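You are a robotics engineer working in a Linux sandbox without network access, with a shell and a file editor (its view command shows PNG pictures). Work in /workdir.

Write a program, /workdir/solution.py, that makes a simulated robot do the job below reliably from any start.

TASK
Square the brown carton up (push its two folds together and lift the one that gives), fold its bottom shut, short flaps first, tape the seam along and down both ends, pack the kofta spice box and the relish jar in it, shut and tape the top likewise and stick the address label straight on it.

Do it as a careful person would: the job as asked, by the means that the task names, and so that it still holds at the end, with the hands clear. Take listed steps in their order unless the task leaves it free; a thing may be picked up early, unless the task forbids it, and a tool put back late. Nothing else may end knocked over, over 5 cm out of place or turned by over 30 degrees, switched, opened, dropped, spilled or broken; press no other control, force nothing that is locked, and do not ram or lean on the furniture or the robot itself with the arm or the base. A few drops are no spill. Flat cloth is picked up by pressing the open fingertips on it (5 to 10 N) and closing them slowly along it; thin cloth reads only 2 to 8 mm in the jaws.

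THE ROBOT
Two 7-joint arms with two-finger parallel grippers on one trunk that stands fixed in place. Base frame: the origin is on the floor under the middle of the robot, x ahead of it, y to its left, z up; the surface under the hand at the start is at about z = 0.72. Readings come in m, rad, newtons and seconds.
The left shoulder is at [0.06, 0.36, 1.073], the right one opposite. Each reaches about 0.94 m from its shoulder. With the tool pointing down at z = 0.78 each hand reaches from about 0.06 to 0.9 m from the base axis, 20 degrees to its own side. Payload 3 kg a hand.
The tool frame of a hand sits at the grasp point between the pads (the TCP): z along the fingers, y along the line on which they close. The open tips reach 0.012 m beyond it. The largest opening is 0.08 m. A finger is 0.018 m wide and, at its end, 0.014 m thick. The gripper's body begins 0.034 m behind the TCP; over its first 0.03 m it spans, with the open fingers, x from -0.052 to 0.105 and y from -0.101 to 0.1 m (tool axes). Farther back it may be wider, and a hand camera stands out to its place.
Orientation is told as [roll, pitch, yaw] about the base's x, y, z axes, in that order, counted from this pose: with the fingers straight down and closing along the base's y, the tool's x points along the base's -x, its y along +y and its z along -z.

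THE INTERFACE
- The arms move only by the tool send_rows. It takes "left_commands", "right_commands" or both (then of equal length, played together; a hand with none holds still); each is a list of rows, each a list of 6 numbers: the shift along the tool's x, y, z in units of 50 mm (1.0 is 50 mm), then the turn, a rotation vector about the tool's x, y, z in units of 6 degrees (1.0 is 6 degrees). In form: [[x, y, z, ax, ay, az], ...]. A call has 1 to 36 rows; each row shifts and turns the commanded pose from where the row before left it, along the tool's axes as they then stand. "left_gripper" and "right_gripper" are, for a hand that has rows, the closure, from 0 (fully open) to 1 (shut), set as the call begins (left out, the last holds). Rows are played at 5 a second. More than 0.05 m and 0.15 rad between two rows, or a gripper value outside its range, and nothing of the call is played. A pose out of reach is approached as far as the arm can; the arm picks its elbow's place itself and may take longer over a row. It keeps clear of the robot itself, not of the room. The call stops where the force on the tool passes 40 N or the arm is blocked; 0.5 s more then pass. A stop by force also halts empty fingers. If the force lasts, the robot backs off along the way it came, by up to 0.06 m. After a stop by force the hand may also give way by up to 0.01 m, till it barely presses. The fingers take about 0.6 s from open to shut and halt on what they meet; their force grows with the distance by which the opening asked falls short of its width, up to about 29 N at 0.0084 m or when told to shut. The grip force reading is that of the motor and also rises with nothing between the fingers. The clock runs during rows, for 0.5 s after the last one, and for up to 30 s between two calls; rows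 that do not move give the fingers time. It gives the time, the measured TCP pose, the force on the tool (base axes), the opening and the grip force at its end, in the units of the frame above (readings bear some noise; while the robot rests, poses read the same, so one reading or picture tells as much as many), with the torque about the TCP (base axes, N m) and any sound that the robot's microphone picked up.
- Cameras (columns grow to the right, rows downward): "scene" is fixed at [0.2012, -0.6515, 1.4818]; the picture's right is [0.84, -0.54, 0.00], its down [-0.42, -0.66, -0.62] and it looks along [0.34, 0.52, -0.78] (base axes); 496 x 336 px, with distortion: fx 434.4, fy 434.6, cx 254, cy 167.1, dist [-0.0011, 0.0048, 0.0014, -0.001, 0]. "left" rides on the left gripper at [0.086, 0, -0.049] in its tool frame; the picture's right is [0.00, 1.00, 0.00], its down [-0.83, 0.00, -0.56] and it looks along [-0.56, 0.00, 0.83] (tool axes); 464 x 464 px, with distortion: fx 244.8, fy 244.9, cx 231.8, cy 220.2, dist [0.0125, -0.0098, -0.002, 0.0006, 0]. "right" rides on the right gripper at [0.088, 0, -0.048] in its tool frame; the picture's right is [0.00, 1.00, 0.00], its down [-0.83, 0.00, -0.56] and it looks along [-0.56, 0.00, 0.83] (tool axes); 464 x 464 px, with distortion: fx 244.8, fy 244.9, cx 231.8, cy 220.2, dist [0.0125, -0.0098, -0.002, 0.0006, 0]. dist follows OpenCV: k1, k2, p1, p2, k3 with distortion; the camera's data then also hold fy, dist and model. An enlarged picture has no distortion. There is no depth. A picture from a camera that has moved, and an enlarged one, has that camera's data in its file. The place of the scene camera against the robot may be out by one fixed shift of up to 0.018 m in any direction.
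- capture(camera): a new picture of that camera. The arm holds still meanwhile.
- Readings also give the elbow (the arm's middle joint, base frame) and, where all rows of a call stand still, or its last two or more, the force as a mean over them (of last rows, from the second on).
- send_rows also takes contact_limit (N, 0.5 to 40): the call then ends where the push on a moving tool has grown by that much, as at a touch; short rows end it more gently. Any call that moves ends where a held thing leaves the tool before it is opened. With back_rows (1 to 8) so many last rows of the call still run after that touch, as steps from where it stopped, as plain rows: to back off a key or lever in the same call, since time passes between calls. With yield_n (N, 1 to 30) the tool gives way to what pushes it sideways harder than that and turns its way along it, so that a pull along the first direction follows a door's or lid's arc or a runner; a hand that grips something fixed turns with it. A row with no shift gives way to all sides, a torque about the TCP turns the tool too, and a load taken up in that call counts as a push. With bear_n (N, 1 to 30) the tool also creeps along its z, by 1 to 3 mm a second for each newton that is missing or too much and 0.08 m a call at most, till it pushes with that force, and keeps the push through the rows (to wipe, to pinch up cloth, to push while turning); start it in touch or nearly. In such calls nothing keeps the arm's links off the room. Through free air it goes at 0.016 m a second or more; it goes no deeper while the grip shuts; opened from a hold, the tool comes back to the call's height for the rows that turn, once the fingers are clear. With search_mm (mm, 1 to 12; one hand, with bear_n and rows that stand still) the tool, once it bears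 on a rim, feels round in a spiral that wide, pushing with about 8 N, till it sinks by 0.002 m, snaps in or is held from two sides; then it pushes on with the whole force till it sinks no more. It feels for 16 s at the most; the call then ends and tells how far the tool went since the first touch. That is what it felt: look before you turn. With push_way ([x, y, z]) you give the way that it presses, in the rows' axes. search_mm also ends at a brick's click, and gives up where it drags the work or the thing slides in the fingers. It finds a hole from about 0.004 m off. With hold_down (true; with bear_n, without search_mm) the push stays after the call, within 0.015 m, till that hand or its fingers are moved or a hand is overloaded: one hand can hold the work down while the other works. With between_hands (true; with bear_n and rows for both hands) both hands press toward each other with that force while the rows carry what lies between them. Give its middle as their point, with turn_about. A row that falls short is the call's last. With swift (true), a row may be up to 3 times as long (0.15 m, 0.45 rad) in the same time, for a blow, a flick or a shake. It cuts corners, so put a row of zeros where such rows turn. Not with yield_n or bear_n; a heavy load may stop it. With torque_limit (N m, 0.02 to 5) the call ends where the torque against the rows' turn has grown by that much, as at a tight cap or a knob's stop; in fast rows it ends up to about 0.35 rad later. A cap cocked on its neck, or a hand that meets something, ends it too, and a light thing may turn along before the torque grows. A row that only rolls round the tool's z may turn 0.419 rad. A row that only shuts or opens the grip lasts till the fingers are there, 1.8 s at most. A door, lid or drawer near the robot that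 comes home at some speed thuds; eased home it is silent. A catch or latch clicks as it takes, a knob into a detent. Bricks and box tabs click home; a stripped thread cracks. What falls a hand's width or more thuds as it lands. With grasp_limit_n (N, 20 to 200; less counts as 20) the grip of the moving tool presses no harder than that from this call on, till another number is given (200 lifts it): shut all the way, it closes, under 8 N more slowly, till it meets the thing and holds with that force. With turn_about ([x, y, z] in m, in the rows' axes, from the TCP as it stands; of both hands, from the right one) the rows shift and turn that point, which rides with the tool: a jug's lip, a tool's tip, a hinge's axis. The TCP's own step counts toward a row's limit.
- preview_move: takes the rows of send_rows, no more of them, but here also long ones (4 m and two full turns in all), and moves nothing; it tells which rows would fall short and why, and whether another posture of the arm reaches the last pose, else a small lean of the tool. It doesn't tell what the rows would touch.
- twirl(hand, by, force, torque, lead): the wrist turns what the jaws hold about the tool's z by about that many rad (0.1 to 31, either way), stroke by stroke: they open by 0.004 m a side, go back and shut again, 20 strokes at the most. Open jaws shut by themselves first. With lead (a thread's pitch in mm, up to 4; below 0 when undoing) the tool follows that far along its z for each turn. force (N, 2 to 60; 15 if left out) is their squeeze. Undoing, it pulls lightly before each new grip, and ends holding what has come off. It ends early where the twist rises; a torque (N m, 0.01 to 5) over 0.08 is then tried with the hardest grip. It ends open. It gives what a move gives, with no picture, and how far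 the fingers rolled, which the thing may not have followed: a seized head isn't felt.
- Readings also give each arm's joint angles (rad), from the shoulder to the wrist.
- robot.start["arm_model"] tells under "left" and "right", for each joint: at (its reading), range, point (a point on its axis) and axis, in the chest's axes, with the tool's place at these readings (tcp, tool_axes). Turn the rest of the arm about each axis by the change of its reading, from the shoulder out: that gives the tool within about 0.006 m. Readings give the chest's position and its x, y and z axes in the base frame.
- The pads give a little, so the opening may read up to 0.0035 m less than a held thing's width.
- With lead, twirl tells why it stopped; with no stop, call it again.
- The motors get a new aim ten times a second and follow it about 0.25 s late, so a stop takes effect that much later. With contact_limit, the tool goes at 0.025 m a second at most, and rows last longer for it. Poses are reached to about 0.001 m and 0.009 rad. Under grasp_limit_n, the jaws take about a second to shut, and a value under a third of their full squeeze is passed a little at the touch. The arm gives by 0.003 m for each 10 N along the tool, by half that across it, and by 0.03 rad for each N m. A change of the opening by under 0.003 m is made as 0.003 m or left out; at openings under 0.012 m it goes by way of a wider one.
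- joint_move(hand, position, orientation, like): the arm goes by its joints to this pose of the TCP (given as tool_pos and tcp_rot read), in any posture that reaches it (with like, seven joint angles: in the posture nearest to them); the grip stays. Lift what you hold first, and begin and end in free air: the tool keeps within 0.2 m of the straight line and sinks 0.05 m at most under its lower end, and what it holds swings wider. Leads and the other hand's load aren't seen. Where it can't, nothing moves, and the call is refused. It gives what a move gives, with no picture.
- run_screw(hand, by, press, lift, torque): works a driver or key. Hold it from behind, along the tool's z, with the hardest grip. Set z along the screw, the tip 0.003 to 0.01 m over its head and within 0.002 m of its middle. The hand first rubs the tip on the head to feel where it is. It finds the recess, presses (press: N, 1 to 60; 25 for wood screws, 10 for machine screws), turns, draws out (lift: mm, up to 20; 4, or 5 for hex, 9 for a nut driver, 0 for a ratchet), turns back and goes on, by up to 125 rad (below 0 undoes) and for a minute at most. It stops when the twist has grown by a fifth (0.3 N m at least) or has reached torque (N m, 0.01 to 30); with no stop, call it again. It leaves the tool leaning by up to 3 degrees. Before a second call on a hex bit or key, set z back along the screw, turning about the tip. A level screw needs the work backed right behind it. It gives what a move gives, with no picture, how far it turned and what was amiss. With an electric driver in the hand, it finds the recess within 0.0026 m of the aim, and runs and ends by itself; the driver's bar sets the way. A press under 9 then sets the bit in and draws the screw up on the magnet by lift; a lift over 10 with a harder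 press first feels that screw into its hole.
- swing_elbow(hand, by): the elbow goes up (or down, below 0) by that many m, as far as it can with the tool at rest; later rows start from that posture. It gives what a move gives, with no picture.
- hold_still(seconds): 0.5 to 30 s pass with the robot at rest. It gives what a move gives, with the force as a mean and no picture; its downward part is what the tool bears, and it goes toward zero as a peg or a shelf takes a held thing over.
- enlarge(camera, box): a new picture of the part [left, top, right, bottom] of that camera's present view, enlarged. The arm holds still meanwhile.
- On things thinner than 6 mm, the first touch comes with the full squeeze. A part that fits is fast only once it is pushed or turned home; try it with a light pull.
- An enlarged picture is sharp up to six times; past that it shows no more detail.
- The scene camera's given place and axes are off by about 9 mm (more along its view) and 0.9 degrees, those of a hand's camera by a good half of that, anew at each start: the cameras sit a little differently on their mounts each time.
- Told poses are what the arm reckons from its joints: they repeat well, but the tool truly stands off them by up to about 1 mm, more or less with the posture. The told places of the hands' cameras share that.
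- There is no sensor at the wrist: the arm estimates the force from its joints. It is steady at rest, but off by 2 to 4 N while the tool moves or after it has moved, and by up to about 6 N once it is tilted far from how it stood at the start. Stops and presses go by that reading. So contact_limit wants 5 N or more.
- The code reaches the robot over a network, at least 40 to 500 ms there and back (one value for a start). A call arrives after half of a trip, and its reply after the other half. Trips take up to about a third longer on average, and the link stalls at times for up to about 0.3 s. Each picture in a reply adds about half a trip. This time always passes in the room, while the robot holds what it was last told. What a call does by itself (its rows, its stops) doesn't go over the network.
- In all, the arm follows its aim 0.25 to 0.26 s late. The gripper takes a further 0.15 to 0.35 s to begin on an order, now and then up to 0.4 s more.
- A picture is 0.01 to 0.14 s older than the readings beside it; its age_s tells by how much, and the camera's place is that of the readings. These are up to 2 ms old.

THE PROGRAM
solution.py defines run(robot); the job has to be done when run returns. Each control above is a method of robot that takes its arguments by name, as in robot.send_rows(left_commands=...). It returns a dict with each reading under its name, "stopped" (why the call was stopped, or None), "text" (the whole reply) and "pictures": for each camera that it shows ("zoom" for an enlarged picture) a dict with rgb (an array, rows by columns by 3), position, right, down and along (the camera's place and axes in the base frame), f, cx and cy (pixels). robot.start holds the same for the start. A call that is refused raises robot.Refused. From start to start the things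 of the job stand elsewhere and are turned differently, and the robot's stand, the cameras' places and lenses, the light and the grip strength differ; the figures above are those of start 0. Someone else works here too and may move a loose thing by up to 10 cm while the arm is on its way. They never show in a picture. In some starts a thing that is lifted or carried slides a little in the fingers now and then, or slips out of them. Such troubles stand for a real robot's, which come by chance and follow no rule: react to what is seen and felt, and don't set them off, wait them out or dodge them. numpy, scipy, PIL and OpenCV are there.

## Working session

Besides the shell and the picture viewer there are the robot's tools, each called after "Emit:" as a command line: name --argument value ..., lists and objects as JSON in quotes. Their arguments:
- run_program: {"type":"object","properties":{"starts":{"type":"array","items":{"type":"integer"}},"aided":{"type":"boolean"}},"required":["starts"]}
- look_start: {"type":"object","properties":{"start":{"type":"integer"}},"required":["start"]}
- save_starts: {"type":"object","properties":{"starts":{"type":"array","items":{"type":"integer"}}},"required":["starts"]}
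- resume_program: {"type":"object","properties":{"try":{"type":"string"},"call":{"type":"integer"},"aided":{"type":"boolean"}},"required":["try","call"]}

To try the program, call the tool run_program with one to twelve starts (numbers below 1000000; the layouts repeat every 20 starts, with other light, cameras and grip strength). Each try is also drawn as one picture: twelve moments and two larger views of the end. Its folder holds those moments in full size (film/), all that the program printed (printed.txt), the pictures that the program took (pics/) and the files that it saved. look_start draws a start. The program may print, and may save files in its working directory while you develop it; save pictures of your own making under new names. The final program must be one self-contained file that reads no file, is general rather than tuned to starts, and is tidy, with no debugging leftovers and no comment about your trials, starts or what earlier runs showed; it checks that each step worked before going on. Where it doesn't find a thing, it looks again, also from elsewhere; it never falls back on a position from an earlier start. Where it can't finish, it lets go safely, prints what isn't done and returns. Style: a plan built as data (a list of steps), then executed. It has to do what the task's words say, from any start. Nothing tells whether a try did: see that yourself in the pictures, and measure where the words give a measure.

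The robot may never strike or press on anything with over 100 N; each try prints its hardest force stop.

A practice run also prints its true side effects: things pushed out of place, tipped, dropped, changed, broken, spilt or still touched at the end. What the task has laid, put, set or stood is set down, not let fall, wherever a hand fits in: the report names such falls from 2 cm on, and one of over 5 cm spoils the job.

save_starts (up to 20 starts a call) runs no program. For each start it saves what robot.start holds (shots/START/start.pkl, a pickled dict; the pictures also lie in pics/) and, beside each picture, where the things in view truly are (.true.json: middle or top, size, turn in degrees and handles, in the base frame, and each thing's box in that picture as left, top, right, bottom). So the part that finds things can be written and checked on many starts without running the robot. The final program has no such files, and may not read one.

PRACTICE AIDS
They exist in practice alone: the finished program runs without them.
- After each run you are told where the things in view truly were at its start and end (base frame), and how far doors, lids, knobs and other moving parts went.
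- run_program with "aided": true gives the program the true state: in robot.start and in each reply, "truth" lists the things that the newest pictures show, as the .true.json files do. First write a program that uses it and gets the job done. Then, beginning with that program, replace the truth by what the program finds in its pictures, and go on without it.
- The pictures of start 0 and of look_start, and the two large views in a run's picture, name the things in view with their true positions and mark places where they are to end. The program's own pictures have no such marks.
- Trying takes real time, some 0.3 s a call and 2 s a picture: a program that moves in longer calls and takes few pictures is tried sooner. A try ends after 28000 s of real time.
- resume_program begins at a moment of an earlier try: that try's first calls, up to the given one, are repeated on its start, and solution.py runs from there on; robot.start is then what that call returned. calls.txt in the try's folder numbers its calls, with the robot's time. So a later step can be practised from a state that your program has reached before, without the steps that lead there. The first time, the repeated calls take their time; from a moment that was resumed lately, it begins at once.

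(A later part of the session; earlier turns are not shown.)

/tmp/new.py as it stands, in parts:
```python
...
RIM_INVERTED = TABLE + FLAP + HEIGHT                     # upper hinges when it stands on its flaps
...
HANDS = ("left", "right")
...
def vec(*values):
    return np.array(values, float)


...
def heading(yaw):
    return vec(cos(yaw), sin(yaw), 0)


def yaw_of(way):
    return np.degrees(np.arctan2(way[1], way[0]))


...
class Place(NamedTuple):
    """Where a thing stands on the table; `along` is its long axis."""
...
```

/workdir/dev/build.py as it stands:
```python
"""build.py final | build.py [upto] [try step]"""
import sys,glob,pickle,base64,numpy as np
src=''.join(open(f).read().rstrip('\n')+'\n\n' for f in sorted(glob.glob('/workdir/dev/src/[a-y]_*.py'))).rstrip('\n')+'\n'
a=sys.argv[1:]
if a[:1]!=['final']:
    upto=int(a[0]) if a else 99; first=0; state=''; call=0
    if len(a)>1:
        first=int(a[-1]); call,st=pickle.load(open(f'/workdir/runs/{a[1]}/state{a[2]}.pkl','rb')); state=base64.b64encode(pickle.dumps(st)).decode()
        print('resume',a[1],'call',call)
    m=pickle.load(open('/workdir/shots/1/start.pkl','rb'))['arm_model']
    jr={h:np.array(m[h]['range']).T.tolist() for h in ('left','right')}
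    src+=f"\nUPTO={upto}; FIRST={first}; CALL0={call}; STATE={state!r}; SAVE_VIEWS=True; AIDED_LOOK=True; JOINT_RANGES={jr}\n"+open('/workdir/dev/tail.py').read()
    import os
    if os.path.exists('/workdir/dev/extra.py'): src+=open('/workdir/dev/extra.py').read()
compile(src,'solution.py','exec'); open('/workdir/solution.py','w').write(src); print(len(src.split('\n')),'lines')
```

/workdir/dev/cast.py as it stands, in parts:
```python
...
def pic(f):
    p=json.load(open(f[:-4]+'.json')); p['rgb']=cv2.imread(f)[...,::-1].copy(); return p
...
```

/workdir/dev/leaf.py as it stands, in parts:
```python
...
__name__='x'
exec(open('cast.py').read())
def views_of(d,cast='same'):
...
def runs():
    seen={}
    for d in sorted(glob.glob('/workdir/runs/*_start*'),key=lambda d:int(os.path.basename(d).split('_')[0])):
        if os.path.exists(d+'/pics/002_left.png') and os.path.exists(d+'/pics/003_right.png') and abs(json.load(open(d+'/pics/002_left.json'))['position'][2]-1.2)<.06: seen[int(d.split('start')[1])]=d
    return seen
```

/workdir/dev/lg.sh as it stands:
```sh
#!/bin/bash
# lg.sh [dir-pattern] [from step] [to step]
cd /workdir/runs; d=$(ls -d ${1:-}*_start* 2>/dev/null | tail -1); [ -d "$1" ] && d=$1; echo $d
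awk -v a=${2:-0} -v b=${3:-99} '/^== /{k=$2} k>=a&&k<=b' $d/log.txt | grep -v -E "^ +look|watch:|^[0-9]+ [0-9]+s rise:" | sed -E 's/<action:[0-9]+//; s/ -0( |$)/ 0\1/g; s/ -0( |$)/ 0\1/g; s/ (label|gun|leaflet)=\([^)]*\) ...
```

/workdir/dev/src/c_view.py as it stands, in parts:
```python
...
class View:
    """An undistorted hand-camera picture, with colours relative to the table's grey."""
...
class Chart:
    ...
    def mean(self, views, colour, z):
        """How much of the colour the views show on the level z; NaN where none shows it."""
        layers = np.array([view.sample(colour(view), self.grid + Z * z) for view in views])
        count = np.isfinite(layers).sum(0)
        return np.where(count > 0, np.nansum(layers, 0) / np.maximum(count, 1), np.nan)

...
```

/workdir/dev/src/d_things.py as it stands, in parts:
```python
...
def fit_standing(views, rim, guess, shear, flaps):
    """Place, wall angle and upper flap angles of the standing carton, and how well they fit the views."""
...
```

```bash
cd /workdir/dev; W=200 ./lg.sh 118_start232 21 22 | head -24
```

```text
118_start232
== 21 lay the label on the lid (call 361)
363 906s lay_label:1865 |L 521 -170 929 F 0 2 1 w0.4 e2 | =  *label 559 -161 895 y-76 t43
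364 910s lay_label:1867 |L 505 -174 854 F 0 2 2 w0.4 e4 | =  *label 553 -163 841 y-76 t10
365 915s lay_label:1869 |R 585 -159 852 F 0 3 1 w0.0 e-2 | = 
366 918s lay_label:1870 |R 586 -160 841 F -2 2 1 w0.0 e-1 | =  STOP stopped in row 10 (right hand): the force on the tool changed by as much as was asked; the
367 920s lay_label:1871 |R 586 -160 840 F -5 1 8 w0.0 e-1 | = 
368 922s lay_label:1872 |L 505 -174 854 F 0 1 0 w8.7 e4 | = 
369 924s lay_label:1874 |L 474 -182 865 F 1 2 -2 w8.7 e5 | =  *label 548 -164 826 y-76 t4
370 926s lay_label:1875 |L 451 -85 931 F -2 1 -1 w8.7 e4 | = 
371 929s lay_label:1876 |L 401 251 1079 F -1 -2 0 w8.7 e15 | = 
372 930s lay_label:1877 |R 585 -159 898 F -2 4 -1 w0.0 e-1 | = 
   cpu 0s  carton=(0.572,-0.193,14)[1,0,-0] jar=(0.462,0.271,0)[-118,509] box=(0.643,0.149,-0)[76,313,77] sh 91 fl 86 89 89 90 | c 552 -119 772 y14 t90 w89 b 90 ? 90 90 t 90 ? 90 90
== 22 press the label on (call 373)
374 935s press_label:1888 |R 600 -151 851 F -1 1 0 w0.0 e1 | = 
375 936s press_label:1890 |R 600 -151 844 F 0 -1 1 w0.0 e1 | = 
376 939s press_label:1892 |R 600 -151 838 F 1 -2 1 w0.0 e1 | =  STOP stopped in row 9 (right hand): the force on the tool changed by as much as was asked; the 
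377 940s press_label:1893 |R 599 -151 844 F -1 1 0 w0.0 e1 | = 
378 941s press_label:1890 |R 584 -154 843 F 0 0 1 w0.0 e1 | = 
379 944s press_label:1892 |R 585 -155 838 F 0 1 1 w0.0 e1 | =  STOP stopped in row 9 (right hand): the force on the tool changed by as much as was asked; the 
380 945s press_label:1893 |R 584 -155 845 F 0 0 0 w0.0 e1 | = 
381 946s press_label:1890 |R 569 -159 844 F 1 0 -2 w0.0 e1 | = 
382 949s press_label:1892 |R 569 -159 838 F -1 0 -1 w0.0 e1 | =  STOP stopped in row 9 (right hand): the force on the tool changed by as much as was asked; the 
383 950s press_label:1893 |R 569 -159 844 F 0 0 1 w0.0 e1 | = 
```

```bash
cd /workdir/runs/111_start237; cat printed.txt | cut -c1-400; grep -n -i "stop\|force" calls.txt | head -8 | cut -c1-220; sed -n 1,3p calls.txt | cut -c1-200; cd /workdir/dev; sed -n '/^def fold_long_flaps/,/^def hold_seam/p' src/*.py | head -50
```

```text
Trouble on trying to fold the bottom's long flaps: stopped in row 20 (right hand): the force on the tool passed its limit at 46 N (the readings are from after the stop); the commanded pose is now the measured one
The carton is packed, taped and labelled.
1 2.4 s send_rows
2 2.4 s capture
3 2.6 s capture
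def fold_long_flaps(job):
    """The left hand holds the short flaps down while the right folds one long flap; then it folds the other."""
    arms, carton = job.arms, job.carton
    left, right = job.flap(LEFT_SIDE), job.flap(RIGHT_SIDE)
    holding = tip_at(carton.at(0, 0.03, job.rim - 0.008), hand_axes(carton.across, lean=12))
    waiting = Pose(right.hinge + right.out * 0.08 + Z * 0.17, hand_axes(right.out, lean=25))
    arms.fly_both([holding.raised(0.14), waiting], grips=(0, 1))
    if left.angle < 25:
        arms.go("left", holding.raised(0.06), step=0.03)
        arms.go("left", holding, step=0.006, rest=2)
        fold_by_edge(job, "right", right)
        arms.go("left", holding.raised(0.04), holding.raised(0.13), step=0.02)
        fold_by_edge(job, "left", left)
    else:
        fold_by_edge(job, "left", left)
        fold_by_edge(job, "right", right)
    arms.go_both([arms.aim[hand].moved(Z * 0.09 + flap.out * 0.02) for hand, flap in zip(HANDS, (left, right))], step=0.015)
    job.measure_standing((45, 85, 45, 85))


def hold_seam(job, along):
```

```bash
cd /workdir/runs/111_start237; sed -n '/^def fold_by_edge/,/^def fold_long/p' /workdir/dev/src/*.py; ls pics | grep png | sed -n 20,60p | tr '\n' ' '; ls film; awk '$1>95 && $1<135' calls.txt | tr '\n' ';'
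```

```text
def fold_by_edge(job, hand, flap):
    """Takes a long flap by its edge and folds it flat; the push is mostly downward, so the carton stays put."""
    arms, start = job.arms, min(flap.angle, 55)

    def on_edge(angle, push=0.0015):
        return flap.on_edge(angle, hand_axes(flap.out, lean=np.interp(angle, (-20, 0, 60), (33, 25, 35))), push)

    arms.fly(hand, on_edge(start, -0.008).raised(0.05), on_edge(start, -0.008), grip=1, step=0.03, rest=1)
    arms.go(hand, on_edge(start), step=0.005, rest=2)
    arms.go(hand, *map(on_edge, np.arange(start + 3, 60, 3)), step=0.005)
    arms.go(hand, *[flap.on_face(angle, radius, hand_axes(flap.out, lean=38))
                    for angle, radius in ((65, 0.062), (75, 0.05), (85, 0.045), (92, 0.042))], step=0.006, rest=2)


def fold_long_flaps(job):
075_left.png 076_right.png 090_left.png 091_right.png 105_left.png 106_right.png 114_left.png 115_right.png 123_left.png 124_right.png 136_left.png 137_right.png 152_left.png 153_right.png 165_left.png 166_right.png 184_left.png 185_right.png 192_right.png 194_right.png 197_right.png 203_right.png 205_right.png 231_left.png 232_right.png 247_left.png 248_right.png 259_left.png 260_right.png 264_right.png 266_right.png 280_left.png 281_right.png 284_right.png 286_right.png 299_left.png 300_right.png 309_left.png 310_right.png 319_left.png 320_right.png 00_0s.png
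01_29s.png
02_75s.png
03_102s.png
04_160s.png
05_206s.png
06_293s.png
07_368s.png
08_518s.png
09_646s.png
10_848s.png
11_935s.png
96 208.6 s send_rows;97 209.5 s send_rows;98 214.3 s send_rows;99 214.3 s capture;100 214.4 s capture;101 219.7 s send_rows;102 221.1 s send_rows;103 223.1 s send_rows;104 224.2 s send_rows;105 228.0 s send_rows;106 230.9 s send_rows;107 232.9 s send_rows;108 233.8 s send_rows;109 237.8 s send_rows;110 237.9 s capture;111 238.0 s capture;112 244.1 s send_rows;113 245.4 s send_rows;114 248.5 s send_rows;115 252.1 s send_rows;116 253.4 s send_rows;117 257.8 s send_rows;118 259.7 s send_rows;119 260.5 s send_rows;120 264.3 s send_rows;121 265.1 s joint_move;122 266.5 s joint_move;123 269.1 s send_rows;124 269.1 s capture;125 269.2 s capture;126 276.2 s send_rows;127 277.6 s send_rows;128 279.6 s send_rows;129 280.8 s send_rows;130 282.9 s send_rows;131 285.7 s send_rows;132 288.1 s send_rows;133 289.0 s send_rows;134 293.0 s send_rows;
```

```bash
cd /workdir/runs/111_start237; python - <<'E'
import cv2,numpy as np
a=[cv2.imread(f'pics/{n}.png')[40:360,60:400] for n in ('123_left','124_right','136_left','137_right')]
cv2.imwrite('/tmp/m.png',np.hstack(a))
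E
cd /workdir/dev; W=170 ./lg.sh 117_start317 8 8 | head -20
```

```text
117_start317
== 8 fold the bottom's long flaps (call 119)
120 259s park:1178 |L 400 250 1078 F 0 -1 2 w79.9 e-1 |R 451 -521 1078 F 0 0 2 w79.9 e12 | = 
121 260s take_posture:843<untwist:1185 |L 400 250 1080 F -1 0 1 w79.9 e-0 | = 
122 262s take_posture:843<untwist:1185 |R 450 -520 1080 F 0 -1 1 w79.9 e-0 | = 
123 265s fold_long_flaps:1636 |L 466 -134 1041 F -2 -1 1 w79.9 e4 |R 561 -296 1067 F 0 -2 2 w0.0 e-0 | = 
124 266s fold_long_flaps:1638 |L 467 -133 961 F -2 0 2 w79.9 e6 | = 
125 270s fold_long_flaps:1639 |L 466 -134 903 F -2 0 6 w79.9 e7 | c 451 -90 846 y-150 t90 w87 b 95 96 -2 -11 t -1 0 1 1 
126 272s fold_by_edge:1623<fold_long_flaps:1640 |R 532 -250 989 F 0 -1 1 w0.0 e-1 | c 451 -90 846 y-150 t90 w87 b 95 97 -2 -11 t -1 0 1 1 
127 274s fold_by_edge:1624<fold_long_flaps:1640 |R 530 -245 982 F 0 -4 5 w0.0 e-1 | c 451 -89 846 y-150 t90 w87 b 95 97 -2 -11 t -1 0 1 1 
128 279s fold_by_edge:1625<fold_long_flaps:1640 |R 492 -178 947 F 2 -2 7 w0.0 e-1 | c 451 -89 846 y-150 t90 w87 b 95 97 -2 60 t -1 0 1 1 
129 281s fold_by_edge:1626<fold_long_flaps:1640 |R 498 -190 913 F -3 3 10 w0.0 e-1 | c 453 -92 846 y-150 t90 w87 b 95 97 -2 90 t -1 0 -1 3 
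130 283s fold_long_flaps:1641 |L 467 -133 1031 F -2 -2 0 w79.9 e5 | c 453 -93 846 y-150 t90 w87 b 90 90 -2 90 t -1 0 -1 4 
131 286s fold_by_edge:1623<fold_long_flaps:1642 |L 439 -87 991 F -2 -1 2 w0.0 e1 | = 
132 288s fold_by_edge:1624<fold_long_flaps:1642 |L 441 -90 984 F -2 -1 3 w0.0 e2 | c 453 -93 846 y-150 t90 w87 b 90 90 -1 90 t -1 0 -1 4 
133 292s fold_by_edge:1625<fold_long_flaps:1642 |L 472 -144 949 F -4 -1 8 w0.0 e6 | c 453 -93 846 y-150 t90 w87 b 90 90 56 90 t -1 0 0 4 
134 294s fold_by_edge:1626<fold_long_flaps:1642 |L 466 -132 916 F 0 -6 8 w0.0 e9 | c 452 -91 846 y-150 t90 w87 b 90 90 86 90 t -1 0 2 2 
135 296s fold_long_flaps:1646 |L 456 -113 1003 F -1 -2 1 w0.0 e7 tw0.7 |R 508 -209 1002 F 0 -1 1 w0.0 e-1 | c 453 -94 846 y-150 t90 w88 b 88 89 43 52 t -1 0 1 2 
   drift left 2.0 -0.8 1.2 0.28
   cpu 4s  carton=(0.488,-0.161,30)[-1,1,-0] jar=(0.428,0.180,0)[-3,-0] box=(0.608,0.269,46)[-1,1,1] sh 88 fl 55 49 47 32 | c 453 -94 846 y-150 t90 w88 b 88 89 43 52 t -1
```

View /tmp/m.png

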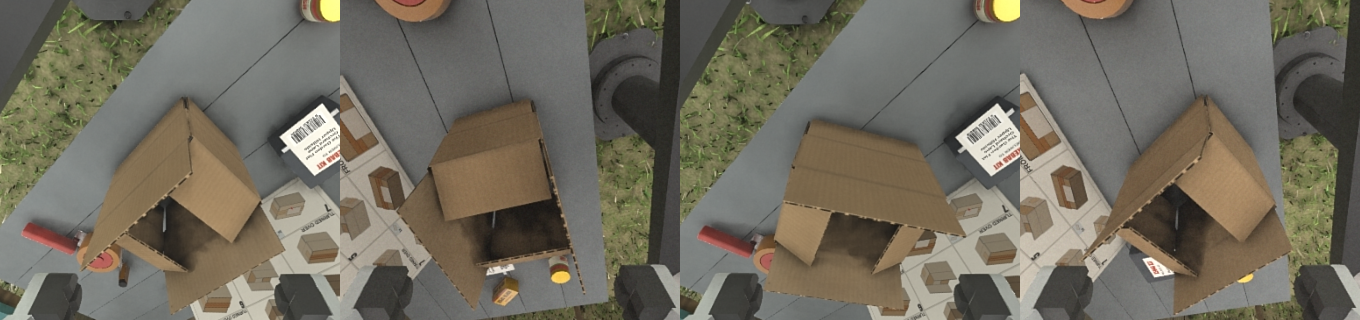

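```bash
cd /workdir/runs/111_start237; python - <<'E'
import cv2,numpy as np
a=[cv2.imread(f'pics/{n}.png')[40:360,60:400] for n in ('152_left','153_right','165_left','166_right')]
cv2.imwrite('/tmp/m.png',np.hstack(a))
E
cat > /tmp/q.py <<'E'
exec(open('/workdir/dev/leaf.py').read().replace("open('cast.py')","open('/workdir/dev/cast.py')"))
d='/workdir/runs/111_start237/pics/'
G={h:View(pic(d+n),np.zeros(6)).grey for h,n in zip(HANDS,('002_left.png','003_right.png'))}
for a in (136,152,165):
    ps=[pic(d+f'{a}_left.png'),pic(d+f'{a+1}_right.png')]
    yaws=[yaw_of(-vec(*j['along'])) for j in ps]; t=np.mean([vec(*j['position'])-heading(y)*.257 for j,y in zip(ps,yaws)],0)
    V=[View(p,np.zeros(6),G[h]) for p,h in zip(ps,HANDS)]
    print(a,np.round(t,3),*[np.round(x,3) for x in fit_standing(V,RIM_INVERTED,Place(t[0],t[1],28),89,(55,0,50,0))])
E
python /tmp/q.py
```

```text
136 [ 0.48  -0.161  1.174] [  0.486  -0.165  30.732  86.612 -23.724  55.966  -3.582  75.33 ] 0.519
152 [ 0.483 -0.164  1.175] [ 0.484 -0.131 29.548 84.508  3.364 53.979  0.492 76.564] 0.414
165 [ 0.48  -0.161  1.175] [ 0.486 -0.166 32.111 84.472  1.743 56.297 -6.362 68.438] 0.403
```

View /tmp/m.png

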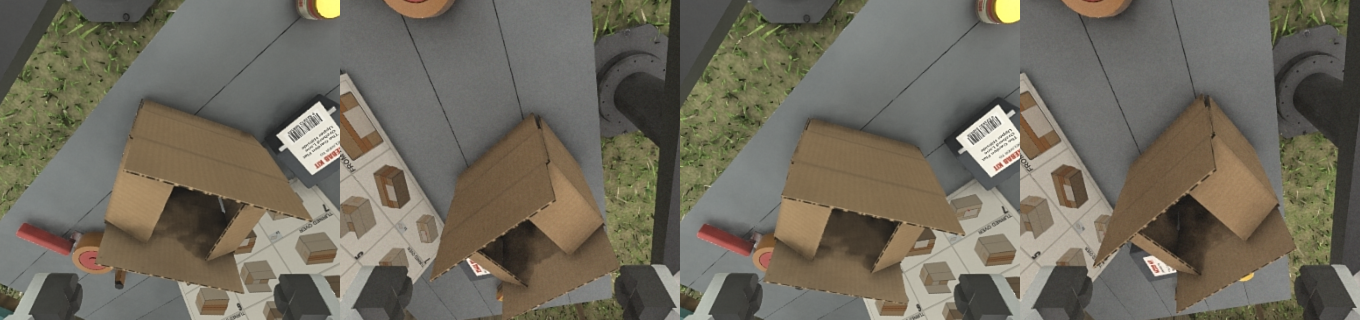

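```bash
cd /workdir/dev; python build.py final; cp /workdir/solution.py final_119.txt; python -m pyflakes /workdir/solution.py 2>&1 | head
```

```text
2032 lines
python3.13: No module named pyflakes
```

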